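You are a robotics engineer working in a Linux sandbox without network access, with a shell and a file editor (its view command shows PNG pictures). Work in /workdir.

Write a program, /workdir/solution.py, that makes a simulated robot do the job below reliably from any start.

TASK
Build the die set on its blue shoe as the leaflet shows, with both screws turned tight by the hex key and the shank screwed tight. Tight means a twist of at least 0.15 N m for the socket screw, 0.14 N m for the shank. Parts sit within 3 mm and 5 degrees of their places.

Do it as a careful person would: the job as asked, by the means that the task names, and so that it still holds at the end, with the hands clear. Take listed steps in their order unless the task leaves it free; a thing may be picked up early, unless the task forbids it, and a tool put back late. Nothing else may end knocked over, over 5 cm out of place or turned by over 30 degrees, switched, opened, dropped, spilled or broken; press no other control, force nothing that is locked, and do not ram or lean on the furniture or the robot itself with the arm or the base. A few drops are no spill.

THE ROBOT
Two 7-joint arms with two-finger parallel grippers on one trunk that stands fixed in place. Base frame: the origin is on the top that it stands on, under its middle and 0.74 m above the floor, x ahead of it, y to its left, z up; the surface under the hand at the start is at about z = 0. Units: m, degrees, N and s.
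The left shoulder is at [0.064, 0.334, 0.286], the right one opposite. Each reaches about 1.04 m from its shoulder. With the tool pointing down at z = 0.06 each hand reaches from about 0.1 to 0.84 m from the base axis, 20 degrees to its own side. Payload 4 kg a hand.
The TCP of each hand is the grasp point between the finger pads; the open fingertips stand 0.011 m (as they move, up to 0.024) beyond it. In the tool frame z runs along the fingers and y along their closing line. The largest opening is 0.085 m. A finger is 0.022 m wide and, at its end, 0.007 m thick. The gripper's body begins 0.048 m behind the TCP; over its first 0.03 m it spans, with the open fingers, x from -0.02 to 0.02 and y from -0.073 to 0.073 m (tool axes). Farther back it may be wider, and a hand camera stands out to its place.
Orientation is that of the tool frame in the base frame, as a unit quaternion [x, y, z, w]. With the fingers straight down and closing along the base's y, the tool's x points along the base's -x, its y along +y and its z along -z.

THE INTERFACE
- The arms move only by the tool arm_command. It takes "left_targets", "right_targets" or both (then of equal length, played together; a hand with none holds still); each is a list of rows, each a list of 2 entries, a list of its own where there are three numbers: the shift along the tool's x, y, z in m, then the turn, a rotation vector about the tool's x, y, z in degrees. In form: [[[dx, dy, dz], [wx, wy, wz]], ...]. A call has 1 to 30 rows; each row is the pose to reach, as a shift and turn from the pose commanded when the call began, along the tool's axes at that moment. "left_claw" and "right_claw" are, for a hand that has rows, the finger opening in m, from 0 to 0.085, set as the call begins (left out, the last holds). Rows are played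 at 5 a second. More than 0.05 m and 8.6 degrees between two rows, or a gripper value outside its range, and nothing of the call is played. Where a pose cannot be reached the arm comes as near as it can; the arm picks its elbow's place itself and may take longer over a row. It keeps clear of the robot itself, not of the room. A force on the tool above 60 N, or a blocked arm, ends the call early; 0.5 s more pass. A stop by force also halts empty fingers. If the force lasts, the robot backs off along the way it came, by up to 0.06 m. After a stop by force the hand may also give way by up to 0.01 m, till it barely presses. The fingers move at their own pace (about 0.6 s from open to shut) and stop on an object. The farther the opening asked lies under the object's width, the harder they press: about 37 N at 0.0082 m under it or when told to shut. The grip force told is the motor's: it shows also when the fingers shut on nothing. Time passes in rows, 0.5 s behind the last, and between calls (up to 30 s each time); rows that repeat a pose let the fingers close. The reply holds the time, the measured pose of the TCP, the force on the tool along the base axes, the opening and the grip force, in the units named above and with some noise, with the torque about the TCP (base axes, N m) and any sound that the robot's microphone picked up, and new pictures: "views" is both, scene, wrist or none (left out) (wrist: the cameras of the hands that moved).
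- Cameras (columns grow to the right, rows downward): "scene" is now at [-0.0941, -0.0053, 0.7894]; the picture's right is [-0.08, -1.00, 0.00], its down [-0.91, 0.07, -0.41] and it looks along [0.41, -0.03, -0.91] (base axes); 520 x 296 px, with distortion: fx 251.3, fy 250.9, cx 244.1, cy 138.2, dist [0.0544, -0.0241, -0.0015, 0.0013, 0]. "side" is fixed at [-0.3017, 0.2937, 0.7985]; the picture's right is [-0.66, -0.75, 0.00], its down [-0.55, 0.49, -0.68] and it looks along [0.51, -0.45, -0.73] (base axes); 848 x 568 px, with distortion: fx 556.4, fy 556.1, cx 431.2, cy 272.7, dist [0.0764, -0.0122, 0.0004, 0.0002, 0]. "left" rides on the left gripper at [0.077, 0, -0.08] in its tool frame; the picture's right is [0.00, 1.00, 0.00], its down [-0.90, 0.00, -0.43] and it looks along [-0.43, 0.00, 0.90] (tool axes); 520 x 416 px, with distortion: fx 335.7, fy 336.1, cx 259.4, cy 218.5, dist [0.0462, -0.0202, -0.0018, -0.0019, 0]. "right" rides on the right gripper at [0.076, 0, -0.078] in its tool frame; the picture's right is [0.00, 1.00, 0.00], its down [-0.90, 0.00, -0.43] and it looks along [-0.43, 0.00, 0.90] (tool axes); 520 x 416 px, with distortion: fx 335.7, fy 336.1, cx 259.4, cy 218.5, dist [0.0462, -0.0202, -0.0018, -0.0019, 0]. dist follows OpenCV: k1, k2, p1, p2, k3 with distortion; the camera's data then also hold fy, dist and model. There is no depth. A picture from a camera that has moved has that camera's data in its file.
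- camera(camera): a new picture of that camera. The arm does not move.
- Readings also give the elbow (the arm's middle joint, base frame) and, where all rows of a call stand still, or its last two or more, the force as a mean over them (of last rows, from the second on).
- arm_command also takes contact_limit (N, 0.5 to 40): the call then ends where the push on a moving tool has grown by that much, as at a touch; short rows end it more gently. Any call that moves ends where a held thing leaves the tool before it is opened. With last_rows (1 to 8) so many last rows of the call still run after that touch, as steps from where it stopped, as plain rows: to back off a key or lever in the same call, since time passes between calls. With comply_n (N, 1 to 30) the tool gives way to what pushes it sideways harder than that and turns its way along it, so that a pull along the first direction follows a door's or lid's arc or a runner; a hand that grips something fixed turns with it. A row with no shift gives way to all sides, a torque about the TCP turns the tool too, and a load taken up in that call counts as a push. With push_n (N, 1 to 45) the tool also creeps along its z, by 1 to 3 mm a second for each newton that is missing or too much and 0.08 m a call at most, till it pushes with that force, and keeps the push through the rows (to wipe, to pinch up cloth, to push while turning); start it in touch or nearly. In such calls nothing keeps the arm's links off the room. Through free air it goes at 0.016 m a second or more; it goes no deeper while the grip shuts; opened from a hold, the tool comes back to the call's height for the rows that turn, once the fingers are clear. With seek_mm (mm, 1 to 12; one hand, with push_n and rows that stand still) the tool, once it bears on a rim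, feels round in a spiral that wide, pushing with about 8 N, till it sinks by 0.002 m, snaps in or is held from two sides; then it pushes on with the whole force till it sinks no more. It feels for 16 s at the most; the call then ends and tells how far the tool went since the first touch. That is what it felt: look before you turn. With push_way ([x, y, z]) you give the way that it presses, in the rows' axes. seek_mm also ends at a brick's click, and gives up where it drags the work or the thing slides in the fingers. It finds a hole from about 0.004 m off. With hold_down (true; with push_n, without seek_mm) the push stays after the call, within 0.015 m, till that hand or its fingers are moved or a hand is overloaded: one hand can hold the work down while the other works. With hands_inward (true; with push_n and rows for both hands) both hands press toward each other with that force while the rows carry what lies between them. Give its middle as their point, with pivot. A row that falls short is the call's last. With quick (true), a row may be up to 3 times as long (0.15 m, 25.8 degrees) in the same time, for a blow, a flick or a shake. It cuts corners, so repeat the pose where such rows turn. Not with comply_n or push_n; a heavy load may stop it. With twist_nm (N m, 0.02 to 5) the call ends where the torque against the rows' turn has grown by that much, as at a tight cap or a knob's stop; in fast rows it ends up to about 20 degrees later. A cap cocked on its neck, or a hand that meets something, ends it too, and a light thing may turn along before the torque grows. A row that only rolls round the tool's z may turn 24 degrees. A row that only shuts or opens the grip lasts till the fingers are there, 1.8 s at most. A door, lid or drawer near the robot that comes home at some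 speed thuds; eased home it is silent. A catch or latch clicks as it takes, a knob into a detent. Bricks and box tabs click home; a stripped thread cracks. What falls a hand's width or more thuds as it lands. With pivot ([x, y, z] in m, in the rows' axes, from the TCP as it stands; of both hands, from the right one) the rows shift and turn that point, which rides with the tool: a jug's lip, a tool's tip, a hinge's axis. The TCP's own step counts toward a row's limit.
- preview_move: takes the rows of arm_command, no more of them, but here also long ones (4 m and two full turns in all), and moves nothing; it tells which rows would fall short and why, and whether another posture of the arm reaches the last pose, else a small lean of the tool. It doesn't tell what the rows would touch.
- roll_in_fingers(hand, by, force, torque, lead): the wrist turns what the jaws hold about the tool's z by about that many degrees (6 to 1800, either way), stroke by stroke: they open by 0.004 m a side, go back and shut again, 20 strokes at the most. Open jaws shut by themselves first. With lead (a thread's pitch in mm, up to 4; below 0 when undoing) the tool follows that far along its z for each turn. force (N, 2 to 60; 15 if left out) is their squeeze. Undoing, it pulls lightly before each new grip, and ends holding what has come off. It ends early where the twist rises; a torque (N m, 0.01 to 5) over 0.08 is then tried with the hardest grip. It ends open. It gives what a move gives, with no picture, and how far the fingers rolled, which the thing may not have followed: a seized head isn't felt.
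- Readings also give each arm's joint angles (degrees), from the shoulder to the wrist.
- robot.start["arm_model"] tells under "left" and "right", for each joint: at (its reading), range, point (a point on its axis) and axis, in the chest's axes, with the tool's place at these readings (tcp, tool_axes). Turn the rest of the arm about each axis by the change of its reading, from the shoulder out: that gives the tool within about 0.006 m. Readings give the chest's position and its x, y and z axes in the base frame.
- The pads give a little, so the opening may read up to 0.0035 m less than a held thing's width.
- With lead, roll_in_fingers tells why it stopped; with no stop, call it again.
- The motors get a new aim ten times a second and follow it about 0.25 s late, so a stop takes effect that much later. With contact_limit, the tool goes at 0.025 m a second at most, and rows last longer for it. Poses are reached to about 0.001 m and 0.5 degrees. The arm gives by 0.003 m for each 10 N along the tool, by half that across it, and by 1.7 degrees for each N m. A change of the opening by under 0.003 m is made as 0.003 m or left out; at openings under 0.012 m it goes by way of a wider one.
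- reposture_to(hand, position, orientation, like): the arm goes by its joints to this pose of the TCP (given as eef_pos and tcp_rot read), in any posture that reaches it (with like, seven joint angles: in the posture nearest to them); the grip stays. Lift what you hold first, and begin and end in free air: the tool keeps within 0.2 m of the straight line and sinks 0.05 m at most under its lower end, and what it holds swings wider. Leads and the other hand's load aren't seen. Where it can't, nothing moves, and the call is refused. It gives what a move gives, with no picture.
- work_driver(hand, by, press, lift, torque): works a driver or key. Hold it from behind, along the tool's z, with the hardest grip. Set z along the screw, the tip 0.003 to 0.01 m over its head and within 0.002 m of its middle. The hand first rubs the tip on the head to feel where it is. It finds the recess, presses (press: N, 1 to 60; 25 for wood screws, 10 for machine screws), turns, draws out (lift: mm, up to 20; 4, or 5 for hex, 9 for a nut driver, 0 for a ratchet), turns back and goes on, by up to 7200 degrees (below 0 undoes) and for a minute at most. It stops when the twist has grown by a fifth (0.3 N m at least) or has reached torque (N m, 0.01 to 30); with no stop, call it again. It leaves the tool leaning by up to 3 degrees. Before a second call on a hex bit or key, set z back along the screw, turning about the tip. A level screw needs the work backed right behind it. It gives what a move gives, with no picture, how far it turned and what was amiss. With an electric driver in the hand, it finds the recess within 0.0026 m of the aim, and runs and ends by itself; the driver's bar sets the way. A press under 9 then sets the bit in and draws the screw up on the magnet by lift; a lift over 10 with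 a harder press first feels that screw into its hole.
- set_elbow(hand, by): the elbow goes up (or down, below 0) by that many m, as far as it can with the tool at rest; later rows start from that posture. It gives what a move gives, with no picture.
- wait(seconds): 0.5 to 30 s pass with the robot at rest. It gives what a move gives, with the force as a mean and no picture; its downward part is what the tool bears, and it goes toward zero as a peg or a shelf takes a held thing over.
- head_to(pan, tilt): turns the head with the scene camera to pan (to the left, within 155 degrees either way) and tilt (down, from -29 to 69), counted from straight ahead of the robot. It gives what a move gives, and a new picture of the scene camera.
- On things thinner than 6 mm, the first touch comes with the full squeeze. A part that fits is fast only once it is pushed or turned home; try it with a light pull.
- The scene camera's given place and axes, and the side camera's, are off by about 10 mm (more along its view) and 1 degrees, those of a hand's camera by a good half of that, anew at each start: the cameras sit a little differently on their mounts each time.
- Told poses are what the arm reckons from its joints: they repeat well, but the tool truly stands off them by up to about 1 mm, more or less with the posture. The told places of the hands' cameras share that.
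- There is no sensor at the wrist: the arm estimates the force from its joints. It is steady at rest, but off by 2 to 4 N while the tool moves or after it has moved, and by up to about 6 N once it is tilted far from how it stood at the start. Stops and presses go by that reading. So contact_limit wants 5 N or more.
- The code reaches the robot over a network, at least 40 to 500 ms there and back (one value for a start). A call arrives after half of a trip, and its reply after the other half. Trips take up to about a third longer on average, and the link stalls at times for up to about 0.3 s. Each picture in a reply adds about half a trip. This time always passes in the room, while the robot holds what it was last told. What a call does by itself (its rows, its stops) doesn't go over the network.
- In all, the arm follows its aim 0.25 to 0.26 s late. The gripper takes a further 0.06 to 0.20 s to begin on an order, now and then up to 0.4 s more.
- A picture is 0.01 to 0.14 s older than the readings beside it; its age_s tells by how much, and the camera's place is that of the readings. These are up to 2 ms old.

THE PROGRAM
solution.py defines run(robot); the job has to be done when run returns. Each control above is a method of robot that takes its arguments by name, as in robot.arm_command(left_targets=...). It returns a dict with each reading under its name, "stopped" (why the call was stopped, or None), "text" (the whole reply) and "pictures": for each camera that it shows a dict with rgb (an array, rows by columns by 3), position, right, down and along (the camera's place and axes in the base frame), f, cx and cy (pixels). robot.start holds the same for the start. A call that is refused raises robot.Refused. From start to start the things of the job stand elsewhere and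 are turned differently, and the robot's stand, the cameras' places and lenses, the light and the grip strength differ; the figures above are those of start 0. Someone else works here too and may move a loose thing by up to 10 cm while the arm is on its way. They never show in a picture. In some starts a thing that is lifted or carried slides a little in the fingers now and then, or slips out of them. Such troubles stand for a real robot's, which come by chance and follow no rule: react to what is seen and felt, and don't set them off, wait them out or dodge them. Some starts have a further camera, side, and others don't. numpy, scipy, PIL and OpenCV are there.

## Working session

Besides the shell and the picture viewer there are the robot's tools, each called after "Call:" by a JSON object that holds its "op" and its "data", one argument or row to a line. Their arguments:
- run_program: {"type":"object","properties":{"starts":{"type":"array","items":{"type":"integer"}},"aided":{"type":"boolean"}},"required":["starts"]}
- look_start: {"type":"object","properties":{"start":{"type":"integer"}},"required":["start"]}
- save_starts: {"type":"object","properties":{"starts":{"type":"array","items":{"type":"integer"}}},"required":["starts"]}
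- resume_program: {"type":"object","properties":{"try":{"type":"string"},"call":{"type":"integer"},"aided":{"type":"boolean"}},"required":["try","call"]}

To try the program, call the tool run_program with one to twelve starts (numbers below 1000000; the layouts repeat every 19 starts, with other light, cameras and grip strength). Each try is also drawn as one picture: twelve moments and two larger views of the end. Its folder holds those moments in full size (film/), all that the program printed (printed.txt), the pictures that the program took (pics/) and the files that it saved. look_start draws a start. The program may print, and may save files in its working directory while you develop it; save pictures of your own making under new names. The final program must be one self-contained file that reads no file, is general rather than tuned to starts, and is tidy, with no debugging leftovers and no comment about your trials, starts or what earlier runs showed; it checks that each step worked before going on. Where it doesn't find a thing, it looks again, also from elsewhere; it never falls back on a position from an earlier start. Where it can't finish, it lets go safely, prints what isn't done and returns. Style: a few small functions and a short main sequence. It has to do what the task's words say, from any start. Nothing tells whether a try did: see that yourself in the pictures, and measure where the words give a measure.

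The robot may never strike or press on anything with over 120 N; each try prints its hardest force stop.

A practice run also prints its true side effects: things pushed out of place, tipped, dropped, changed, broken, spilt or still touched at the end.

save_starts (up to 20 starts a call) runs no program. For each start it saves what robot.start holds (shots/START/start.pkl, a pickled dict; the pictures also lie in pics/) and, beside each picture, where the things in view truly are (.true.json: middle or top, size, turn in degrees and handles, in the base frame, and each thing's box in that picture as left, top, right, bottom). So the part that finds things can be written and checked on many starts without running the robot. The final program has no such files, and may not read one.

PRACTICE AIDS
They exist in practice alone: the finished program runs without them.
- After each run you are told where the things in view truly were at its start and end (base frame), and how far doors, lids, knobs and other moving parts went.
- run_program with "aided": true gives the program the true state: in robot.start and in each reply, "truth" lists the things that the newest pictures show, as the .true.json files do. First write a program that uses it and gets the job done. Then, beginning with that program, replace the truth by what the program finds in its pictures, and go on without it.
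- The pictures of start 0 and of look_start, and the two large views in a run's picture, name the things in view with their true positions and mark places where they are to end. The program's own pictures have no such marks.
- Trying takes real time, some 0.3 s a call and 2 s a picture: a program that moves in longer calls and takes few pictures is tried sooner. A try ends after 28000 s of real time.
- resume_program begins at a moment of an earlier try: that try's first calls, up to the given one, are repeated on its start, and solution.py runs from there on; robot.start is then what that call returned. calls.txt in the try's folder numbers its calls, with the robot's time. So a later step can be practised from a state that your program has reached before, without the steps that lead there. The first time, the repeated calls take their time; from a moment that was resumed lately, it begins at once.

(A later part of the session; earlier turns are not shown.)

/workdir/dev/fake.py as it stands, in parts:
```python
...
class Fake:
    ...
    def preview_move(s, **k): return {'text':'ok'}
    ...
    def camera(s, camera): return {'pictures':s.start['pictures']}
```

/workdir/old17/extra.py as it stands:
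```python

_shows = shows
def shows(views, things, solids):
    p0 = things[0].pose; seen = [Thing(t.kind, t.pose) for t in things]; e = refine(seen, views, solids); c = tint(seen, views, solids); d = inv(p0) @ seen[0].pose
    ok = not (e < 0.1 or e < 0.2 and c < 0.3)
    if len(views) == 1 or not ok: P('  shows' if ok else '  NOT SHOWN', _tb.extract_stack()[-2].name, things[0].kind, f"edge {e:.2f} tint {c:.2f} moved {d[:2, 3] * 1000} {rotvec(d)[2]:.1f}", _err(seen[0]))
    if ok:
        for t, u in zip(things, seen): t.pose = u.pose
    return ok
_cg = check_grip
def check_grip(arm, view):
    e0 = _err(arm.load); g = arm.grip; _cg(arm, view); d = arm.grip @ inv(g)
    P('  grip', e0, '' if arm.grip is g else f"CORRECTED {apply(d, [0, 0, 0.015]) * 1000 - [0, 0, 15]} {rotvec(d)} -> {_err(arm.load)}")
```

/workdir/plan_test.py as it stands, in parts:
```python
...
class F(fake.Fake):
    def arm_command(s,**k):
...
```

```bash
cd /workdir; cut -c1-420 runs/024_start20/log.txt; ls runs/024_start20; sed -n 300,316p runs/024_start20/calls.txt | cut -c1-400
```

```text
[6 16s] spread [array([-28.,  13.,  53.,  94., -11.,  78.,  13.]), array([32., 10., 15., 93., -3., 77.,  4.])]
[73 94s] stock: missing [] 20 views 40s shoe [230.   53.3]; hex key [  98.7 -198.7]; spring [484.5 230.1]; spring [161.3 257.1]; stripper plate [287.2 374. ]; top plate [359.4 215.5]; die block [421.7 130.1]; thick pillar [ 68.4 -66.3]; thin pillar [ 96.7 -37.9]; shank [ 210.9 -169.2] L; screw [ -31.3 -125.1] L; screw [  83.7 -117.2] L; punch [325.7  31.9]; bush [364.9  68.4]
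[73 94s] == die block
[77 130s]  choose die block 0.7s left w 48 bother 0.0 pitch 0 spin -26 -> pitch 0 spin -77
[82 138s]   shows take die block edge [37.6 37.2] moved [-0.1 -0.3] 0.0 err [-0.6  0.  -0. ] tilt 0 yaw -0.5
[84 142s]   arm_comm l contact=9 z=23.3 F=[-1.1 -1.   3. ] w=57.3  
[85 143s]   arm_comm l left_cl=0.0 z=23.5 F=[-0.5 -0.6  2.3] w=48.0  
[88 146s]   arm_comm l  z=123.3 F=[-0.8 -0.1  2.4] w=1.6 load [-139.6   72.7   99.8] tilt 0.3 stopped in row 5 (left hand): the held thing left the tool; the commanded pose is now the measured one
[88 146s] TROUBLE the die block slipped out of the fingers
[89 147s]   arm_comm l left_cl=0.0 z=123.3 F=[-1.  -0.9  1.3] w=0.0  
[148 221s]   fallen die block 13s None
[148 221s]   again: flat err [0.2 0.5 0. ] tilt 180 yaw 0.0 [29.1 29.2] -> flat
[148 221s] stock: missing [] 14 views 23s shoe [230.2  53.3]; hex key [  98.7 -198.4]; spring [484.5 230.3]; spring [161.6 257.2]; stripper plate [287.2 374. ]; top plate [359.6 216.1]; thick pillar [ 68.4 -66.1]; thin pillar [ 96.4 -37.9]; shank [ 210.7 -168.6] L; screw [ -31.6 -125.2] L; screw [  83.7 -117.2] L; punch [326.3  31.9]; bush [365.7  68.4]; die block [431.2 106.5]
[149 221s]  choose die block 0.1s right w 48 bother 0.0 pitch 0 spin -30 -> pitch -0 spin -21
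[153 239s]   shows take die block edge [38.3 38.1] moved [-0.1 -0.2] -0.0 err [0.2 0.2 0. ] tilt 180 yaw 0.0
[155 243s]   arm_comm r contact=9 z=23.3 F=[2.5 0.9 2.1] w=57.3  
[156 245s]   arm_comm r right_c=0.0 z=23.3 F=[2.9 0.5 1.9] w=48.0  
[161 251s]   grip err [-0.1  0.7 -0. ] tilt 180 yaw 0.1 fits [34.7 34.9]  
[161 251s]   shows line_up shoe edge [33.9 33. ] moved [-0.  -0.4] -0.1 err [-0.   0.6 -0. ] tilt 0 yaw 0.0
[163 255s]   arm_comm r contact=8 z=43.2 F=[ 1.   0.1 -1.2] w=48.0 load [-0.2 -0.  19.9] tilt 0.4 stopped in row 8 (right hand): the force on the tool changed by as much as was asked; the commanded pose now lies on the row's line, as far along as the tool got
[166 258s]   shows sits die block edge [34.1 32.1] moved [ 0.4 -0.1] -0.0 
[166 258s] == bush
[167 258s]  choose bush 0.2s right w 20 bother 0.0 pitch 0 spin -7 -> pitch -0 spin -2
[171 262s]   shows take bush edge [25.5 24.7] moved [-0.3 -0.1] 0.0 
[173 266s]   arm_comm r contact=9 z=31.3 F=[0.6 0.8 0.4] w=28.8  
[174 267s]   arm_comm r right_c=0.0 z=31.2 F=[0.8 0.8 0.4] w=19.8  
[179 273s] DROPPED bush [14.1 -9.5] 20.99999999999999
[181 275s] TROUBLE dropped on purpose
[238 345s]   fallen bush 13s ('err [-0.6  0.1 -0.4] tilt 0', 4)
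[238 345s]   again: flat None [23.2 27.1] -> FALLEN
[238 345s] stock: missing [] 14 views 25s shoe [230.2  53.8]; hex key [  98.7 -198.2]; spring [484.5 229.7]; spring [161.6 257.2]; stripper plate [287.2 374. ]; top plate [359.6 216.1]; thick pillar [ 68.4 -65.9]; thin pillar [ 96.8 -37.4]; shank [ 210.7 -168.6] L; screw [ -32.4 -125. ] L; screw [  83.7 -117.2] L; punch [326.3  32.1]; bush [243.4  44.3]
[239 345s]  choose bush 0.3s left w 20 bother 0.0 pitch 2 spin -52 -> pitch 0 spin -11
[243 364s]   shows take bush edge [29.4 29. ] moved [0.1 0.1] -0.0 err [-0.7  0.3 -0.4] tilt 0
[245 367s]   arm_comm l contact=9 z=67.3 F=[-1.6  0.4  2.9] w=30.4  
[246 368s]   arm_comm l left_cl=0.0 z=67.2 F=[-1.4  0.6  2.9] w=19.8  
[250 372s]   grip err [-0.3 -0.5 -0.4] tilt 4 fits [26.  26.4]  
[250 372s]   shows line_up shoe edge [29.6 27.9] moved [ 0.5 -0.1] 0.1 err [-0.2  0.5 -0. ] tilt 0 yaw 0.1
[252 376s]   arm_comm l contact=8 z=65.6 F=[-2.3 -0.9  2.2] w=19.8 load [-0.1 -0.6 34. ] tilt 0.4 
[255 378s]   shows sits bush edge [30.5 30.3] moved [0.8 0.2] 0.0 err [-0.  -0.2 -1. ] tilt 5
[255 378s] == pressing the bush
[256 379s]   arm_comm l left_cl=0.0 z=110.1 F=[-0.1 -0.9  0.8] w=0.0  
[259 381s]   shows reach_over shoe edge [27.6 27.2] moved [0.2 0.3] 0.0 err [-0.1  0.2 -0. ] tilt 0 yaw 0.1
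[261 385s]   arm_comm l contact=10 z=73.7 F=[-1.4 -0.8  1.9] w=0.0  stopped in row 5 (left hand): the force on the tool changed by as much as was asked; the commanded pose now lies on the row's line, as far along as the tool got
[262 388s]   arm_comm l push_n=45 z=59.7 F=[-5.2  7.1 46.8] w=0.0  
[263 389s]   arm_comm l push_n=5 z=59.9 F=[-2.8 -0.7  5.9] w=0.0  
[264 390s] == stripper plate
[265 390s]  choose stripper plate 0.2s left w 48 bother 0.0 pitch 15 spin 131 -> pitch 15 spin -92
[270 400s]   shows take stripper plate edge [30.6 29.7] moved [ 0.5 -0.1] -0.3 err [ 0.4 -0.5 -0. ] tilt 0 yaw 0.1
[272 404s]   arm_comm l contact=9 z=24.0 F=[-1.8 -0.8  2.7] w=57.6  
[273 406s]   arm_comm l left_cl=0.0 z=24.0 F=[-1.9 -2.1  1.8] w=48.0  
[279 419s]   grip err [0.3 0.9 0.1] tilt 0 yaw 0.3 fits [33.9 33.8]  
[279 419s]   shows line_up shoe edge [31.2 30. ] moved [-0.4  0. ] 0.0 err [ 0.1  0.5 -0. ] tilt 0 yaw 0.1
[281 423s]   arm_comm l contact=8 z=60.3 F=[-2.1 -0.9 -1.1] w=48.0 load [ 0.  -0.1 36.3] tilt 0.1 stopped in row 4 (left hand): the force on the tool changed by as much as was asked; the commanded pose now lies on the row's line, as far along as the tool got
[284 426s]   shows sits stripper plate edge [37.7 37.3] moved [-0.9  0. ] 0.3 err [-0.5 -0.1  0. ] tilt 0 yaw 0.4
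[284 426s] == first screw
[284 426s]  choose screw 0.1s None
[285 426s]  choose screw 6.7s left w 46 bother 15.0 pitch 0 spin 57 -> pitch -0 spin 4
[289 443s]   shows take screw edge [24.9 22.8] moved [-1.6 -0. ] 0.1 err [-0.4  0.3  0.6] tilt 86
[291 446s]   arm_comm l contact=9 z=21.8 F=[-1.4 -0.2  2.2] w=53.8  
[292 448s]   arm_comm l left_cl=0.0 z=22.1 F=[-1.3 -0.1  2.4] w=46.4  
[298 460s]   arm_comm l contact=7 z=21.9 F=[-1.8 -0.5  3. ] w=46.4 load [-184.7  119.7    3.8] tilt 86.0 stopped in row 17 (left hand): the force on the tool changed by as much as was asked; the commanded pose now lies on the row's line, as far along as the tool got
[301 463s]  choose screw 0.5s left w 13 bother 0.0 pitch -30 spin -65 -> pitch 56 spin -125
[305 470s]   shows take screw edge [ 7.  24.5] moved [-7.6 -0. ] 1.4 err [0.4 0.9 0.6] tilt 86
[307 474s]   arm_comm l contact=9 z=28.3 F=[ 0.4 -0.6  1.3] w=21.8  
[308 475s]   arm_comm l left_cl=0.0 z=28.5 F=[ 0.4 -0.5  1.5] w=12.8  
[310 477s] TROUBLE the left arm did not get there
[311 478s]   arm_comm l left_cl=0.0 z=66.0 F=[-0.5 -1.2  0. ] w=12.8  
[313 480s] TROUBLE the left arm did not get there
[314 481s]   arm_comm l left_cl=0.0 z=66.0 F=[-0.6 -1.2  0.1] w=12.8  
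[316 483s] TROUBLE the left arm did not get there
[317 483s]   arm_comm l left_cl=0.0 z=66.0 F=[-0.7 -1.3  0. ] w=12.8  
[319 485s] TROUBLE the left arm did not get there
[320 486s]   arm_comm l left_cl=0.0 z=66.0 F=[-0.6 -1.3  0. ] w=12.8  
[322 488s] TROUBLE the left arm did not get there
[323 488s]   arm_comm l left_cl=0.0 z=66.0 F=[-0.6 -1.3  0.1] w=12.8  
[325 490s] TROUBLE the left arm did not get there
[326 491s]   arm_comm l left_cl=0.0 z=66.0 F=[-0.6 -1.3  0.1] w=12.8  
[328 493s] TROUBLE the left arm did not get there
[328 493s] TROUBLE the left arm did not get there
[329 494s]   arm_comm l left_cl=0.0 z=66.0 F=[-0.5 -1.3  0. ] w=12.8  
[331 495s] TROUBLE the left arm did not get there
[331 495s] END
calls.txt
film
film.png
log.txt
pics
printed.txt
solution.py
start.pkl
state_bush.pkl
state_die_block.pkl
state_first_screw.pkl
state_pressing_the_bush.pkl
state_stripper_plate.pkl
views.pkl
300 462.7 s arm_command
301 463.3 s preview_move
302 464.6 s arm_command
303 465.0 s preview_move
304 469.6 s arm_command
305 469.8 s camera
306 471.4 s arm_command
307 473.7 s arm_command
308 474.9 s arm_command
309 476.4 s arm_command
310 477.3 s arm_command
311 478.1 s arm_command
312 479.0 s arm_command
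313 479.9 s arm_command
314 480.8 s arm_command
315 481.7 s arm_command
316 482.6 s arm_command
```

```bash
cd /workdir; cat build.py; cat > solution.py <<'EOF'
import numpy as np
from scipy.spatial.transform import Rotation as R
def run(robot):
    s = robot.start
    print(s['text'][:1500])
    rot = R.from_quat(s['left_tcp_rot']).as_matrix()
    up = rot.T @ np.array([0,0,1.0])
    rows = [[(up*0.015*k).tolist(), [0,0,0]] for k in range(1,7)]
    print(robot.preview_move(left_targets=rows)['text'])
    r = robot.arm_command(left_targets=rows, views='scene')
    print(r['text'])
    print(robot.camera(camera='side')['text'][:100] if 'side' in s['pictures'] else '')
EOF
```

```text
"""python3 build.py final | dev [stop=STEP] [resume=RUN:STEP]"""
import sys, glob, pickle
core='\n\n\n'.join(open(p).read().strip() for p in sorted(glob.glob('dev/[a-e]_*.py')))+'\n'
if sys.argv[1]=='final': open('solution.py','w').write(core)
else:
    o=dict(a.split('=',1) for a in sys.argv[2:]); res=tuple(o['resume'].split(':')) if 'resume' in o else None
    open('solution.py','w').write(core+f"\n\nSTOP_AT={o.get('stop')!r}\nRESUME={res!r}\nEXTRA={open('dev/extra.py').read()!r}\n"+open('dev/wrap.py').read())
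    if res: print('call',pickle.load(open(f"runs/{res[0]}/state_{res[1].replace(' ','_')}.pkl",'rb'))['n'])
compile(open('solution.py').read(),'solution.py','exec')
```

Call:
{"op": "resume_program", "data": {
  "try": "024_start20",
  "call": 308
}}

```text
start 20: the program ran to its end; ended at 477 s after 2 calls; force stops 0; side effects: pt screw0 is still touched; picture: runs/025_start20/film.png
truly, at the start (base frame, m): thin pillar middle [0.096, -0.038, 0.056], turned -135.0 degrees; thick pillar middle [0.068, -0.066, 0.056], turned -135.0 degrees; die block middle [0.422, 0.13, 0.008], turned 126.0 degrees; die bush middle [0.365, 0.068, 0.008], turned -43.0 degrees; stripper plate middle [0.287, 0.374, 0.006], turned -54.0 degrees; die spring middle [0.485, 0.23, 0.025], turned -168.0 degrees; die spring middle [0.161, 0.257, 0.025], turned 140.0 degrees; top plate middle [0.359, 0.215, 0.01], turned -136.0 degrees; punch middle [0.326, 0.032, 0.028], turned -5.0 degrees; socket screw middle [0.083, -0.118, 0.005], turned 155.0 degrees; socket screw middle [-0.033, -0.125, 0.005], turned 131.0 degrees; shank middle [0.21, -0.169, 0.016], turned -1.0 degrees; leaflet middle [0.411, -0.228, 0.133], turned -139.0 degrees; die shoe middle [0.23, 0.053, 0.021], turned -135.0 degrees; hex key middle [0.098, -0.199, 0.063], turned -135.0 degrees; tool oil spray can middle [0.805, 0.112, 0.1], turned -138.0 degrees
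truly, at the end (base frame, m): thin pillar middle [0.096, -0.038, 0.056], turned -135.0 degrees; thick pillar middle [0.068, -0.066, 0.056], turned -135.0 degrees; die block middle [0.23, 0.053, 0.028], turned -135.0 degrees; die bush middle [0.23, 0.053, 0.028], turned 12.0 degrees; stripper plate middle [0.23, 0.053, 0.042], turned 45.0 degrees; die spring middle [0.485, 0.23, 0.025], turned -168.0 degrees; die spring middle [0.161, 0.257, 0.025], turned 140.0 degrees; top plate middle [0.359, 0.215, 0.01], turned -136.0 degrees; punch middle [0.326, 0.032, 0.028], turned -5.0 degrees; socket screw middle [0.434, 0.08, 0.043], turned 154.0 degrees; socket screw middle [-0.033, -0.125, 0.005], turned 131.0 degrees; shank middle [0.21, -0.169, 0.016], turned -1.0 degrees; die shoe middle [0.23, 0.053, 0.021], turned -135.0 degrees; leaflet middle [0.411, -0.228, 0.133], turned -139.0 degrees; tool oil spray can middle [0.805, 0.112, 0.1], turned -138.0 degrees; hex key middle [0.098, -0.199, 0.063], turned -135.0 degrees
time_s: 474.9
left_eef_pos: [0.4294, 0.054, 0.0284]
left_tcp_rot: [-0.619, 0.743, 0.163, 0.196]
left_force: [0.4, -0.5, 1.5]
left_mean force: [0.38, -0.51, 1.31]
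left_torque: [-0.15, 0.18, 0.1]
left_grip_width: 0.0128
left_gripper_force: 38.1
left_joint angles: [54.2, 53.8, 5.3, 85.2, 20.4, 62.5, 37.2]
left_elbow: [0.263, 0.058, 0.5341]
right_eef_pos: [0.417, -0.2012, 0.3206]
right_tcp_rot: [0.985, 0.172, 0.0, -0.003]
right_force: [1.8, 0.7, 1.0]
right_mean force: [1.75, 0.75, 0.94]
right_torque: [0.06, 0.36, 0.09]
right_grip_width: 0.0851
right_gripper_force: 0.0
right_joint angles: [20.8, 9.9, 1.8, 93.0, -0.7, 77.0, 0.8]
right_elbow: [0.13, -0.3089, 0.6998]
left joints allow a turn about the tool's z of: [160.0, -270.0]
chest position: [-0.0002, -0.0001, 0.2857]
chest axes: [[1.0, 0.0, 0.0], [0.0, 1.0, 0.0], [0.0, 0.0, 1.0]]
head pan, tilt: [-16.7, 54.9]
left hand would fall short: row 3, 4, 5, 6 (row 3: the arm would meet the other arm; short by 0.008 m and 0.0 degrees; no clear posture reaches the last pose from here; it does with the tool turned by [-2.0, -13.0, -7.0] degrees about the base axes)
time_s: 476.3
left_eef_pos: [0.4292, 0.0539, 0.0662]
left_tcp_rot: [-0.619, 0.743, 0.163, 0.196]
left_force: [0.7, -0.8, 0.4]
left_torque: [0.14, -0.01, 0.13]
left_grip_width: 0.0128
left_gripper_force: 38.1
left_joint angles: [54.0, 50.0, 4.9, 84.7, 20.3, 66.5, 38.6]
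left_elbow: [0.2541, 0.072, 0.5561]
left hand out of reach, approached as far as the arm can: row 3 (row 3: the arm would meet the other arm; short by 0.008 m and 0.0 degrees)
right_eef_pos: [0.417, -0.2012, 0.3206]
right_tcp_rot: [0.985, 0.172, 0.0, -0.003]
right_force: [1.8, 0.8, 0.9]
right_torque: [0.07, 0.4, 0.09]
right_grip_width: 0.0851
right_gripper_force: 0.1
right_joint angles: [20.8, 9.9, 1.8, 93.0, -0.7, 77.0, 0.8]
right_elbow: [0.13, -0.3089, 0.6998]
left joints allow a turn about the tool's z of: [160.0, 0.0]
chest position: [-0.0002, -0.0001, 0.2857]
chest axes: [[1.0, 0.0, 0.0], [0.0, 1.0, 0.0], [0.0, 0.0, 1.0]]
head pan, tilt: [-16.7, 54.9]
```

```bash
cd /workdir; cat dev/lab.py | head -80; cat plan_test.py; cat ed.py
```

```text
"""offline harness: loads the dev parts into one namespace and the survey data"""
import sys, pickle, os, glob, time, json
sys.path[:0]=['/workdir','/workdir/dev']
for part in sorted(glob.glob('/workdir/dev/[a-e]_*.py')): exec(compile(open(part).read(), part, 'exec'))
np.set_printoptions(precision=3, suppress=True, linewidth=200)
NAMES={'die shoe':'shoe','die bush':'bush','die spring':'spring','socket screw':'screw'}
def true_things(truth):
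    out=[]
    for t in truth:
        k=NAMES.get(t['name'],t['name'])
        if k not in KINDS or any(o.kind==k and norm(o.middle[:2]-t['centre'][:2])<0.005 for o in out): continue
        lev={'thin pillar':0.006,'thick pillar':0.006,'hex key':0.005}.get(k,0)
        out.append(resting(k,t['centre'],t['yaw']+(270 if t['tilt'] else 0),t['tilt'],lev))
    if not any(o.kind=='shoe' for o in out):
        t=[t for t in truth if t['name']=='thin pillar'][0]
        out.append(Thing('shoe',shift(*t['centre'][:2])@turn(z=t['yaw'])@shift(-0.159,0.03)))
    return out
class R0:
    def __init__(s,start): s.start=start
def survey_data(n, run='009'):
    log,truth,start=pickle.load(open(f'/workdir/runs/{run}_start{n}/log.pkl','rb'))
    arms=[Arm(R0(start),h) for h in('left','right')]
    for a in arms: a.opening=0.085
    views={'left':[],'right':[],'scene':[]}
    for name,tag,pic,pose,state in log:
        v=View(pic,[s for a,(p,e) in zip(arms,state) for s in a.solids(p,e)],camera_pose(pic)); v.tag=tag; v.tool=pose; v.name=name; views[name].append(v)
    f=f'/workdir/runs/{run}_start{n}/mount.pkl'
    if not os.path.exists(f): pickle.dump({h:calibrate(views[h]) for h in('left','right')},open(f,'wb'))
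    mounts=pickle.load(open(f,'rb'))
    for h in mounts:
        for v in views[h]: v.correct(mounts[h])
    return views,true_things(truth),truth,start,mounts
def draw(view, things, zoom=None, scale=3, solids=(), half=60):
    im=view.rgb[...,::-1].copy(); o=np.zeros(2)
    if zoom is not None:
        c=view.pixels(zoom); o=np.round(c-half); im=cv2.getRectSubPix(im,(2*half+1,2*half+1),tuple(map(float,o+half)))
    im=cv2.resize(im,None,fx=scale,fy=scale,interpolation=cv2.INTER_CUBIC)
    for t in things:
        p=visible_contours(view,[t],list(solids)+[s for u in things for s in u.solids])[:,0]
        for q in (view.pixels(p)-o+0.5)*scale-0.5:
            x,y=int(round(q[0])),int(round(q[1]))
            if 0<=y<im.shape[0] and 0<=x<im.shape[1]: cv2.circle(im,(x,y),1 if scale>=3 else 0,(0,255,0),-1)
    return im
from mont import mont
def run_views(run):
    """the pictures of a run with the program's state at each"""
    recs=[]; f=open(f'/workdir/runs/{run}/views.pkl','rb')
    while True:
        try: recs.append(pickle.load(f))
        except EOFError: break
    start=pickle.load(open(f'/workdir/runs/{run}/start.pkl','rb'))
    files={c:[p for p in sorted(glob.glob(f'/workdir/runs/{run}/pics/*_{c}.png'),key=lambda p:int(os.path.basename(p).split('_')[0])) if not os.path.basename(p).startswith('000')] for c in('left','right','scene')}
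    out=[]
    for n,cam,caller,st in recs:
        if n==0: pic=start['pictures'][cam]; name='000'
        else:
            p=files[cam].pop(0); pic=json.load(open(p[:-4]+'.json')); pic['rgb']=np.ascontiguousarray(cv2.imread(p)[...,::-1]); name=os.path.basename(p)[:-4]
        b=Bench(R0(start)); restore(b,st); v=b.view(cam,pic); v.name,v.cam,v.caller,v.n,v.bench,v.truth=name,cam,caller,n,b,st['truth']; out.append(v)
    for cam in('left','right'):
        W=[v for v in out if v.cam==cam]
        if not W: continue
        m=W[-1].bench.arms[cam=='right'].mount
        if run<'017' and W[0].caller!='take':
            f=f'/workdir/runs/{run}/mount_{cam}.pkl'
            if not os.path.exists(f): pickle.dump(calibrate(W[:12]),open(f,'wb'))
            m=pickle.load(open(f,'rb'))
        for v in W: v.correct(m)
    return out
exec(open('/workdir/dev/wrap.py').read().split('def _restore')[1].split('def _patch')[0].join(['def restore','']))
def held_view(o):
    """a recorded picture of a load, in the tool's frame"""
    v=View.__new__(View); v.lens,v.rgb,v.frame,v.told=o['lens'],o['rgb'],np.float32(o['frame']),o['camera']
    v.blockers=HAND_BODY+finger_solids(o['opening']); v.correct(o['mount']); return v
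"""runs the whole program on a kinematic fake with true places, to check the planning"""
exec(open('dev/lab.py').read())
import fake, tools_truth, traceback
class F(fake.Fake):
    def arm_command(s,**k):
        b=s.bench
        for a in b.arms:
            if k.get(a.name+'_claw')==0 and s.want: k[a.name+'_claw']=s.want; s.want=None
        h='left' if 'left_targets' in k else 'right'
        if k.get(h+'_claw')==0 and len(b.die)==13: k[h+'_claw']=0.02
        if k.get('push_n')==PRESS and 'twist_nm' not in k: k[h+'_targets']=[[[0,0,0.016],[0,0,0]]]
        r=super().arm_command(**k)
        if 'twist_nm' in k: r['stopped']='torque'
        return r
    def roll_in_fingers(s,**k): return dict(s.r,text='rose to the torque')
    def reposture_to(s,**k): return dict(s.r)
    def head_to(s,**k): return {'pictures':s.start['pictures']}
_take=take
def take(bench,thing,plan):
    bench.robot.want=plan.grasp.width; g=plan.grasp; OUT.append(f"{thing.kind[:7]} {plan.arm.name[0]}{np.degrees(np.arcsin(g.pick[2, 0])):.0f}>{np.degrees(np.arcsin((plan.goal @ inv(g.grip))[2, 0])):.0f}"+(f'b{g.bother}' if g.bother else '')+(lambda r:f' r{r*1000:.1f}' if r<0.007 else '')(room(plan.arm,g.pick,LIFT,plan.opening,bench.obstacles(plan.arm,thing)))); return _take(bench,thing,plan)
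shows=lambda *a: True
check_grip=lambda *a: None
class FV:
    def carry(s,m): pass
_si=Bench.send_idle
def _send(s,g):
    _si(s,g); p=s.idle.pose; OUT.append('home' if len(g)==1 else f'POST {s.idle.name[0]} pitch {np.degrees(np.arcsin(p[2,0])):.0f} d {norm(p[:3,3]-apply(s.die[0].pose,UP*0.1)):.2f} slack {s.idle.slack(p):.0f}')
Bench.send_idle=_send
calibrate=lambda v: np.zeros(6)
refine0=refine
def find_leaflet(b):
    lf=[t for t in b.robot.start['truth'] if t['name']=='leaflet'][0]
    b.leaflet=Thing('leaflet',shift(*lf['centre'][:2])@turn(z=lf['yaw'])@shift(0,-0.03))
    globals()["refine"]=globals()["fit_leaflet"]=lambda *a:0.3
    Bench.view=lambda s,c,p=None:FV()
def take_stock(b,views):
    OUT.append(f'{len(views)} views')
    if b.die: return []
    T=[Thing(k,p@turn(z=90*(abs(p[2,0])>0.5))) for k,p in pickle.load(open(f'shots/{n}/seen.pkl','rb'))] if n<12 else true_things(b.robot.start['truth']); b.die=[t for t in T if t.kind=='shoe']; b.loose=[t for t in T if t.kind not in('shoe','leaflet')]
    for t in b.loose:
        if t.kind in RACKS: b.racks[t.kind]=placed(shift(*t.pose[:2, 3]) @ turn(*rotvec(b.frame)), RACKS[t.kind])
    return []
_I=Bench.__init__; _V=Bench.view
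def I(s,r): _I(s,r); r.bench=s
Bench.__init__=I
def T(s,t):
    if sum('TROUBLE' in o for o in OUT)>1: raise KeyError
    Exception.__init__(s,t); OUT.append('TROUBLE '+str(t)+' @'+'/'.join(f'{f.name}:{f.lineno}' for f in traceback.extract_stack()[-4:-1]))
Trouble.__init__=T
for n in map(int,sys.argv[1:]):
    OUT=[]; Bench.view=_V; refine=refine0
    r=F(n); r.want=None; t0=time.time()
    try: run(r)
    except KeyError: pass
    except Exception: traceback.print_exc()
    print(n,f'{time.time()-t0:.0f}s {r.n} rows',', '.join(OUT),flush=True)
def sub(f,a,b):
    f='dev/'+{'a':'a_world','b':'b_arm','c':'c_eyes','d':'d_bench','e':'e_build'}.get(f,f)+'.py'
    s=open(f).read(); assert s.count(a)==1,(f,s.count(a),a); open(f,'w').write(s.replace(a,b))
def between(f,a,z,b):
    f='dev/'+{'a':'a_world','b':'b_arm','c':'c_eyes','d':'d_bench','e':'e_build'}.get(f,f)+'.py'
    s=open(f).read(); assert s.count(a)==1,(f,s.count(a),a); i=s.index(a); j=s.index(z,i+1) if z else len(s); open(f,'w').write(s[:i]+b+s[j:])
```

```bash
cd /workdir; for s in 18 22 25; do echo "#### $s"; grep -n -E "TROUBLE|==|DROPPED|fallen|again:|choose" runs/024_start$s/log.txt | cut -c1-200 | tail -62; done
```

```text
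#### 18
3:[87 112s] == die block
4:[88 112s]  choose die block 0.2s right w 48 bother 0.0 pitch 0 spin 15 -> pitch 0 spin 30
12:[106 166s] == bush
13:[110 174s]  choose bush 0.3s left w 20 bother 0.0 pitch 0 spin -3 -> pitch 0 spin -23
15:[114 180s] TROUBLE the bush is not where it was
16:[181 267s]   fallen bush 8s None
17:[181 267s]   again: flat err [ 0.6 -0.1  0. ] tilt 0 [14.9 30.9] -> flat
19:[184 282s]  choose bush 0.6s left w 20 bother 0.0 pitch 0 spin 5 -> pitch 0 spin -28
23:[198 301s] DROPPED bush [13.5 -7.8] 20.99999999999999
24:[200 304s] TROUBLE dropped on purpose
25:[275 396s]   fallen bush 13s ('err [-1.4  1.4  1.2] tilt 0', 18)
26:[275 396s]   again: flat None [25.8 26.5] -> FALLEN
28:[276 396s]  choose bush 0.4s right w 20 bother 0.0 pitch -3 spin -71 -> pitch 15 spin -33
36:[292 429s] == pressing the bush
42:[302 443s] == stripper plate
43:[303 443s]  choose stripper plate 0.1s right w 48 bother 0.0 pitch 0 spin 2 -> pitch 0 spin 29
51:[319 463s] == first screw
52:[319 463s]  choose screw 0.0s None
53:[323 473s]  choose screw 0.6s left w 13 bother 0.0 pitch 10 spin -9 -> pitch 10 spin 84
58:[340 503s]  choose screw 0.3s left w 13 bother 0.0 pitch -30 spin 55 -> pitch 56 spin -125
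62:[353 523s] DROPPED screw [-6.7  4. ] 43.0
63:[355 526s] TROUBLE dropped on purpose
64:[426 616s]   fallen screw 16s ('err [ 0.7 -0.4 -0.6] tilt 0', 0)
65:[426 616s]   again: flat err [ 1.  -0.   0.6] tilt 86 [32.3 33.3] -> FALLEN
67:[426 616s]  choose screw 0.0s None
68:[426 616s] TROUBLE the screw cannot be reached
70:[487 708s]  choose screw 0.0s None
71:[487 708s] TROUBLE the screw cannot be reached
73:[548 801s]  choose screw 0.0s None
74:[548 801s] TROUBLE the screw cannot be reached
76:[610 894s]  choose screw 0.0s None
77:[610 894s] TROUBLE the screw cannot be reached
79:[674 989s]  choose screw 0.0s None
80:[674 989s] TROUBLE the screw cannot be reached
82:[736 1082s]  choose screw 0.0s None
83:[736 1082s] TROUBLE the screw cannot be reached
84:[736 1082s] TROUBLE the screw cannot be reached
#### 22
8:[106 158s] DROPPED die block [-1.1 -1.1] 34.0
9:[108 160s] TROUBLE dropped on purpose
10:[180 241s]   fallen die block 14s ('err [ 0.5 -0.1 -0.1] tilt 0 yaw 0.0', 1)
11:[180 241s]   again: flat err [-29.  339.4 -20. ] tilt 0 yaw -48.8 [25.8 37.6] -> FALLEN
13:[181 241s]  choose die block 1.3s right w 48 bother 0.0 pitch -1 spin 42 -> pitch -0 spin 43
21:[197 279s] == bush
22:[198 279s]  choose bush 0.2s right w 20 bother 0.0 pitch 0 spin 0 -> pitch 0 spin 7
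24:[202 283s] TROUBLE the bush is not where it was
25:[276 370s]   fallen bush 10s None
26:[276 370s]   again: flat err [-0.1 -0.7  0. ] tilt 0 [15.9 28.3] -> flat
28:[277 370s]  choose bush 0.2s left w 20 bother 0.0 pitch 0 spin 18 -> pitch 0 spin -26
36:[295 400s] == pressing the bush
42:[305 413s] == stripper plate
43:[306 413s]  choose stripper plate 0.1s left w 48 bother 0.0 pitch 15 spin -142 -> pitch 15 spin -42
47:[319 432s] DROPPED stripper plate [-15.4  12.8] 18.000000000000004
48:[321 434s] TROUBLE dropped on purpose
49:[394 514s]   fallen stripper plate 11s ('err [-0.1 -0.6  0. ] tilt 0 yaw -0.1', 1)
50:[394 514s]   again: flat None [30.4 37.7] -> FALLEN
52:[395 514s]  choose stripper plate 1.0s right w 48 bother 0.0 pitch 29 spin 62 -> pitch 30 spin 66
60:[413 550s] == first screw
61:[414 550s]  choose screw 0.5s right w 13 bother 0.0 pitch -20 spin -18 -> pitch 66 spin -124
65:[427 573s] DROPPED screw [-10.6   2.3] 43.0
66:[429 575s] TROUBLE dropped on purpose
67:[502 660s]   fallen screw 17s ('err [ 0.6 -0.5 -0.6] tilt 87', 89)
68:[502 660s]   again: flat err [-0.9 -1.7  0.6] tilt 86 [34.6 36. ] -> FALLEN
70:[502 660s]  choose screw 0.0s None
71:[503 660s]  choose screw 0.5s left w 46 bother 5.0 pitch 0 spin 30 -> pitch 0 spin -105
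76:[524 720s]  choose screw 0.3s right w 13 bother 0.0 pitch -30 spin 14 -> pitch 56 spin 117
83:[542 748s] == second screw
84:[543 748s]  choose screw 0.4s right w 13 bother 0.0 pitch -20 spin 55 -> pitch 69 spin 128
91:[560 772s] == tightening the screws
92:[561 772s]  choose hex key 0.4s right w 16 bother 0.0 pitch 0 spin 89 -> pitch 0 spin -3
97:[578 800s] DROPPED hex key [-2.8 20.8] 12.0
98:[580 802s] TROUBLE dropped on purpose
99:[653 895s]   fallen hex key 22s ('err [ 0.8 -0.2  1.2] tilt 115 yaw -0.2', 115)
100:[653 895s]   again: flat err [  2.4   3.8 -22.6] tilt 115 yaw 1.5 [26.3 28. ] -> FALLEN
102:[653 895s]  choose hex key 0.2s None
103:[654 895s]  choose hex key 32.8s left w 7 bother 20.0 pitch -10 spin -68 -> pitch 18 spin 88
109:[675 957s]  choose hex key 0.7s right w 6 bother 5.0 pitch 50 spin 133 -> pitch -37 spin -1
140:[749 1048s] TROUBLE the hex key does not go into its stand
169:[814 1118s] TROUBLE the hex key does not go into its stand
198:[879 1184s] TROUBLE the hex key does not go into its stand
207:[957 1257s]   again: flat err [-80.7  -6.3 -41.6] tilt 142 yaw -0.5 [ 6.4 20.9] -> flat
209:[957 1257s]  choose hex key 0.0s None
210:[957 1257s]  choose hex key 4.4s None
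211:[957 1257s]  choose hex key 4.3s None
212:[957 1257s]  choose hex key 4.5s None
213:[957 1257s]  choose hex key 4.4s None
214:[957 1257s] TROUBLE the hex key cannot be reached
216:[1018 1344s]  choose hex key 0.0s None
217:[1018 1344s]  choose hex key 5.1s None
218:[1018 1344s]  choose hex key 5.0s None
219:[1018 1344s]  choose hex key 5.1s None
220:[1018 1344s]  choose hex key 4.8s None
221:[1018 1344s] TROUBLE the hex key cannot be reached
223:[1082 1433s]  choose hex key 0.0s None
224:[1082 1433s]  choose hex key 5.0s None
225:[1082 1433s]  choose hex key 4.8s None
226:[1082 1433s]  choose hex key 4.3s None
227:[1082 1433s]  choose hex key 4.9s None
228:[1082 1433s] TROUBLE the hex key cannot be reached
229:[1082 1433s] TROUBLE the hex key cannot be reached
#### 25
3:[88 112s] == die block
4:[89 112s]  choose die block 0.2s right w 48 bother 0.0 pitch 15 spin -56 -> pitch 15 spin 47
12:[107 169s] == bush
13:[108 169s]  choose bush 0.2s right w 20 bother 0.0 pitch 0 spin 1 -> pitch 0 spin 4
21:[124 189s] == pressing the bush
27:[133 201s] == stripper plate
28:[134 201s]  choose stripper plate 0.1s right w 48 bother 0.0 pitch 0 spin -22 -> pitch 0 spin 39
32:[146 217s] DROPPED stripper plate [12.5 21.4] 18.000000000000004
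33:[148 220s] TROUBLE dropped on purpose
34:[220 308s]   fallen stripper plate 14s ('err [ 0.3 -0.1 -0.2] tilt 0 yaw 0.9', 2)
35:[220 308s]   again: flat None [25.4 26.6] -> FALLEN
37:[221 308s]  choose stripper plate 1.3s left w 48 bother 0.0 pitch 1 spin -43 -> pitch -0 spin -39
45:[239 346s] == first screw
46:[239 346s]  choose screw 0.0s None
47:[240 346s]  choose screw 1.3s left w 8 bother 5.0 pitch 20 spin -63 -> pitch 20 spin 146
52:[263 392s]  choose screw 0.3s right w 13 bother 0.0 pitch -30 spin -7 -> pitch 56 spin 111
56:[274 413s] DROPPED screw [-0.8 -0.6] 43.0
57:[276 416s] TROUBLE dropped on purpose over its place
62:[288 433s] TROUBLE the screw is not in its place
63:[361 524s]   fallen screw 17s None
64:[361 524s]   again: flat err [0.4 0.  0.6] tilt 86 [18.9 26.1] -> flat
66:[362 524s]  choose screw 0.4s left w 13 bother 0.0 pitch -30 spin -16 -> pitch 56 spin -105
82:[400 624s] TROUBLE the screw does not go in
86:[478 729s]   fallen screw 16s None
87:[478 729s]   again: flat err [0.4 0.  0.6] tilt 86 [19.8 30.8] -> flat
89:[479 729s]  choose screw 0.4s right w 13 bother 0.0 pitch -30 spin -43 -> pitch 56 spin -122
99:[501 788s] == second screw
100:[502 788s]  choose screw 0.3s right w 13 bother 0.0 pitch -20 spin -48 -> pitch 66 spin 122
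102:[507 795s] TROUBLE the screw is not where it was
103:[577 882s]   fallen screw 13s None
104:[577 882s]   again: flat err [ 0.7 -0.3  0.6] tilt 86 [13.8 24.3] -> flat
106:[578 882s]  choose screw 0.3s left w 13 bother 0.0 pitch -40 spin 70 -> pitch 46 spin 107
113:[595 921s] == tightening the screws
114:[598 926s]  choose hex key 0.2s right w 16 bother 0.0 pitch 0 spin 80 -> pitch -0 spin -8
119:[615 959s] DROPPED hex key [ 0.2 -0.3] 12.0
120:[617 961s] TROUBLE dropped on purpose over its place
121:[689 1056s]   fallen hex key 19s ('err [-0.   0.3 -1.1] tilt 6 yaw -0.3', 6)
122:[689 1056s]   again: flat None [ 6.6 24.3] -> FALLEN
124:[690 1056s]  choose hex key 0.5s left w 16 bother 0.0 pitch 5 spin 50 -> pitch -0 spin -9
194:[924 1493s] TROUBLE the hex key does not go into its stand
252:[1117 1841s] TROUBLE the hex key slipped out of the fingers
254:[1189 1928s]   fallen hex key 12s None
255:[1189 1928s]   again: flat None [25.3 25.3] -> flat
257:[1247 2016s]   fallen hex key 12s None
258:[1247 2016s]   again: flat None [26.9 26.9] -> flat
260:[1247 2016s] TROUBLE the hex key was not found
261:[1320 2116s]   fallen hex key 14s None
262:[1320 2116s]   again: flat None [25.6 25.7] -> flat
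264:[1380 2208s]   fallen hex key 9s None
265:[1380 2208s]   again: flat None [26.6 26.4] -> flat
267:[1380 2208s] TROUBLE the hex key was not found
268:[1451 2301s]   fallen hex key 15s None
269:[1451 2301s]   again: flat None [25.6 25.3] -> flat
271:[1510 2391s]   fallen hex key 11s None
272:[1510 2391s]   again: flat None [26.3 26.7] -> flat
274:[1510 2391s] TROUBLE the hex key was not found
275:[1586 2492s]   fallen hex key 14s None
276:[1586 2492s]   again: flat None [25.2 25.1] -> flat
278:[1645 2582s]   fallen hex key 10s None
279:[1645 2582s]   again: flat None [27.  26.9] -> flat
281:[1645 2582s] TROUBLE the hex key was not found
282:[1645 2582s] TROUBLE the hex key was not found
```

```bash
cd /workdir; sed -n 103,140p runs/024_start22/log.txt | cut -c1-260; echo ...; sed -n 196,208p runs/024_start22/log.txt | cut -c1-260
```

```text
[654 895s]  choose hex key 32.8s left w 7 bother 20.0 pitch -10 spin -68 -> pitch 18 spin 88
[658 928s]   shows take hex key edge [39.6 37.8] moved [-0.5  0.1] -0.1 err [ 0.3 -0.3  1.2] tilt 115 yaw 0.2
[660 932s]   arm_comm l contact=9 z=47.8 F=[ 2.9 -0.2  1.9] w=11.9  
[661 933s]   arm_comm l left_cl=0.0 z=48.2 F=[ 1.8 -1.2  1. ] w=5.9  
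[666 941s]   grip err [-0.8 -1.   0.6] tilt 87 yaw 0.0 fits [38.6 37.8]  tip [-62.   -0.    4.2] lean 105.1
[667 945s]   arm_comm l contact=7 z=27.0 F=[ 2.  -0.4 -0.6] w=5.9 load [-100.2 -217.1    3.9] tilt 87.1 stopped in row 16 (left hand): the force on the tool changed by as much as was asked; the commanded pose now lies on the row's line, as far along as the too
[675 957s]  choose hex key 0.7s right w 6 bother 5.0 pitch 50 spin 133 -> pitch -37 spin -1
[681 969s]   shows take hex key edge [33.8 37.7] moved [ 0.9 -0.1] -0.0 err [ 1.  -0.4  0.4] tilt 87 yaw -0.1
[683 972s]   arm_comm r contact=9 z=23.4 F=[ 1.  -1.5  2.2] w=15.9  
[684 974s]   arm_comm r right_c=0.0 z=23.4 F=[ 1.7 -0.8  2. ] w=5.9  
[691 985s]   grip err [ 1.2 -0.5  0.6] tilt 0 yaw 0.4 fits [34.2 31.6] CORRECTED foot [-3.8  0.  11.7] [ 0.  -9.1  0. ] -> err [ 0.4 -0.4 -7.2] tilt 0 yaw 0.4 tip [28.1  0.  81.2] lean 27.7
[693 989s]   arm_comm r contact=8 z=112.1 F=[0.9 1.8 0.4] w=5.9 load [271.3  84.6  27.2] tilt 0.2 stopped in row 6 (right hand): the force on the tool changed by as much as was asked; the commanded pose now lies on the row's line, as far along as the tool got
[694 990s]   arm_comm r contact=12 z=112.1 F=[-0.4  1.6  0.5] w=5.9 load [271.2  84.9  27.2] tilt 0.2 stopped in row 4 (right hand): the force on the tool changed by as much as was asked; the commanded pose now lies on the row's line, as far along as the tool 
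[696 991s]   grip err [ 0.7 -0.4 -6.8] tilt 9 yaw -0.4 fits [30.4 31.6]  tip [28.1  0.  81.2] lean 27.7
[698 994s]   arm_comm r contact=8 z=111.9 F=[1.  0.3 2.5] w=5.9 load [270.7  84.5  27. ] tilt 0.2 stopped in row 6 (right hand): the force on the tool changed by as much as was asked; the commanded pose now lies on the row's line, as far along as the tool got
[699 996s]   arm_comm r contact=12 z=111.9 F=[1.9 1.1 1.8] w=5.9 load [270.7  84.6  27. ] tilt 0.1 stopped in row 4 (right hand): the force on the tool changed by as much as was asked; the commanded pose now lies on the row's line, as far along as the tool got
[701 997s]   grip err [ 0.9 -0.3 -7.1] tilt 10 yaw -0.4 fits [29.3 31.5]  tip [28.1  0.  81.2] lean 27.7
[703 1000s]   arm_comm r contact=8 z=112.1 F=[ 1.9  0.2 -0.4] w=5.9 load [271.3  85.4  27.2] tilt 0.0 stopped in row 6 (right hand): the force on the tool changed by as much as was asked; the commanded pose now lies on the row's line, as far along as the tool 
[704 1001s]   arm_comm r contact=12 z=112.0 F=[ 1.6 -0.1  1. ] w=5.9 load [271.3  85.5  27.1] tilt 0.1 stopped in row 4 (right hand): the force on the tool changed by as much as was asked; the commanded pose now lies on the row's line, as far along as the tool
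[708 1004s]   grip err [ 0.7 -0.1 -6.8] tilt 10 yaw -0.4 fits [26.8 31.4]  tip [28.1  0.  81.2] lean 27.7
[710 1007s]   arm_comm r contact=8 z=111.8 F=[ 2.6 -0.3  2. ] w=5.9 load [271.6  84.2  26.8] tilt 0.3 stopped in row 5 (right hand): the force on the tool changed by as much as was asked; the commanded pose now lies on the row's line, as far along as the tool 
[711 1009s]   arm_comm r contact=12 z=111.8 F=[ 3.5 -0.3  2.1] w=5.9 load [271.6  84.5  26.8] tilt 0.3 stopped in row 4 (right hand): the force on the tool changed by as much as was asked; the commanded pose now lies on the row's line, as far along as the tool
[715 1011s]   grip err [ 0.8 -0.3 -7. ] tilt 10 yaw -0.1 fits [31.  31.4]  tip [28.1  0.  81.2] lean 27.7
[717 1015s]   arm_comm r contact=8 z=111.7 F=[0.5 1.2 0.2] w=5.9 load [271.9  85.8  26.8] tilt 0.2 stopped in row 6 (right hand): the force on the tool changed by as much as was asked; the commanded pose now lies on the row's line, as far along as the tool got
[718 1016s]   arm_comm r contact=12 z=111.7 F=[ 0.3  0.5 -0.2] w=5.9 load [271.9  86.   26.8] tilt 0.2 stopped in row 4 (right hand): the force on the tool changed by as much as was asked; the commanded pose now lies on the row's line, as far along as the tool
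[722 1019s]   grip err [ 0.9  0.  -6.9] tilt 10 yaw -0.1 fits [28.6 31.1]  tip [28.1  0.  81.2] lean 27.7
[724 1022s]   arm_comm r contact=8 z=111.6 F=[1.2 0.  0.7] w=5.9 load [270.4  84.6  26.6] tilt 0.1 stopped in row 6 (right hand): the force on the tool changed by as much as was asked; the commanded pose now lies on the row's line, as far along as the tool got
[725 1023s]   arm_comm r contact=12 z=111.6 F=[0.9 0.  0.4] w=5.9 load [270.4  84.7  26.7] tilt 0.0 stopped in row 4 (right hand): the force on the tool changed by as much as was asked; the commanded pose now lies on the row's line, as far along as the tool go
[729 1026s]   grip err [ 0.6  0.1 -6.8] tilt 11 yaw -0.4 fits [28.8 31.2]  tip [28.1  0.  81.2] lean 27.7
[731 1029s]   arm_comm r contact=8 z=111.5 F=[ 1.8 -0.8  3. ] w=5.9 load [271.6  83.4  26.5] tilt 0.2 stopped in row 6 (right hand): the force on the tool changed by as much as was asked; the commanded pose now lies on the row's line, as far along as the tool 
[732 1030s]   arm_comm r contact=12 z=111.5 F=[ 1.1 -0.7  2.8] w=5.9 load [271.6  83.5  26.5] tilt 0.1 stopped in row 4 (right hand): the force on the tool changed by as much as was asked; the commanded pose now lies on the row's line, as far along as the tool
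[736 1033s]   grip err [ 0.3  0.  -7.3] tilt 11 yaw 0.1 fits [29.4 32.1]  tip [28.1  0.  81.2] lean 27.7
[738 1036s]   arm_comm r contact=8 z=111.5 F=[-0.8  0.4  0.7] w=5.9 load [271.3  86.   26.6] tilt 0.2 stopped in row 6 (right hand): the force on the tool changed by as much as was asked; the commanded pose now lies on the row's line, as far along as the tool 
[739 1038s]   arm_comm r contact=12 z=111.5 F=[-1.   0.7  0.2] w=5.9 load [271.3  86.7  26.6] tilt 0.0 stopped in row 4 (right hand): the force on the tool changed by as much as was asked; the commanded pose now lies on the row's line, as far along as the tool
[745 1042s]   grip err [ 1.1 -0.3 -7.6] tilt 11 yaw -0.4 fits [26.9 31.1]  tip [28.1  0.  81.2] lean 27.7
[747 1045s]   arm_comm r contact=8 z=111.3 F=[0.7 2.1 0.7] w=5.9 load [270.4  81.9  26.4] tilt 0.2 stopped in row 6 (right hand): the force on the tool changed by as much as was asked; the commanded pose now lies on the row's line, as far along as the tool got
[748 1046s]   arm_comm r contact=12 z=111.2 F=[0.1 0.4 2.3] w=5.9 load [270.2  82.6  26.3] tilt 0.2 stopped in row 4 (right hand): the force on the tool changed by as much as was asked; the commanded pose now lies on the row's line, as far along as the tool go
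[749 1048s] TROUBLE the hex key does not go into its stand
...
[877 1181s]   arm_comm r contact=8 z=108.5 F=[ 0.4  0.  -0.2] w=5.9 load [270.3  83.3  29. ] tilt 0.2 stopped in row 6 (right hand): the force on the tool changed by as much as was asked; the commanded pose now lies on the row's line, as far along as the tool 
[878 1183s]   arm_comm r contact=12 z=108.1 F=[ 0.5  0.5 -0.9] w=5.9 load [270.3  83.1  28.6] tilt 0.2 stopped in row 3 (right hand): the force on the tool changed by as much as was asked; the commanded pose now lies on the row's line, as far along as the tool
[879 1184s] TROUBLE the hex key does not go into its stand
[880 1184s]   arm_comm r right_c=0.0 z=125.5 F=[ 1.9  0.8 -2. ] w=5.9  
[884 1188s]   grip err [ 0.2  0.5 -3.4] tilt 20 yaw -0.4 fits [31.5 32. ]  tip [26.2  0.1 76.2] lean 28.4
[886 1191s]   arm_comm r contact=8 z=108.1 F=[2.4 1.5 1.1] w=5.9 load [271.   84.4  28.6] tilt 0.2 stopped in row 5 (right hand): the force on the tool changed by as much as was asked; the commanded pose now lies on the row's line, as far along as the tool got
[887 1192s]   arm_comm r contact=12 z=107.3 F=[ 0.2  1.2 -0.3] w=5.9 load [270.9  84.2  27.8] tilt 0.2 stopped in row 4 (right hand): the force on the tool changed by as much as was asked; the commanded pose now lies on the row's line, as far along as the tool
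[891 1195s]   grip err [ 0.  -0.5 -3.6] tilt 21 yaw -0.4 fits [31.7 33.5]  tip [26.2  0.1 76.2] lean 28.4
[893 1198s]   arm_comm r contact=8 z=96.9 F=[ 2.1 -1.8  1.4] w=5.9 load [270.9  84.   17.4] tilt 0.2 
[894 1200s]   arm_comm r contact=7 z=82.9 F=[4.1 1.4 3.6] w=5.9 load [271.2  85.3   3.4] tilt 0.1 
[957 1257s]   NOT SHOWN take_stock hex key edge [8.  8.6] moved [0. 0.] -0.0 err [13.1 -0.7 15. ] tilt 142 yaw -5.3
[957 1257s]   again: flat err [-80.7  -6.3 -41.6] tilt 142 yaw -0.5 [ 6.4 20.9] -> flat
[957 1257s] stock: missing [] 18 views 12s shoe [325.9 -50.4]; spring [311.5  93.7]; spring [ 471.6 -108.8]; top plate [429.   60.1]; thick pillar [ 295.2 -249.7]; thin pillar [ 295.2 -209.5]; shank [ 487.7 -194.4] L; punch [ 351.7 -206.2]; hex key [ 317.3 -32
```

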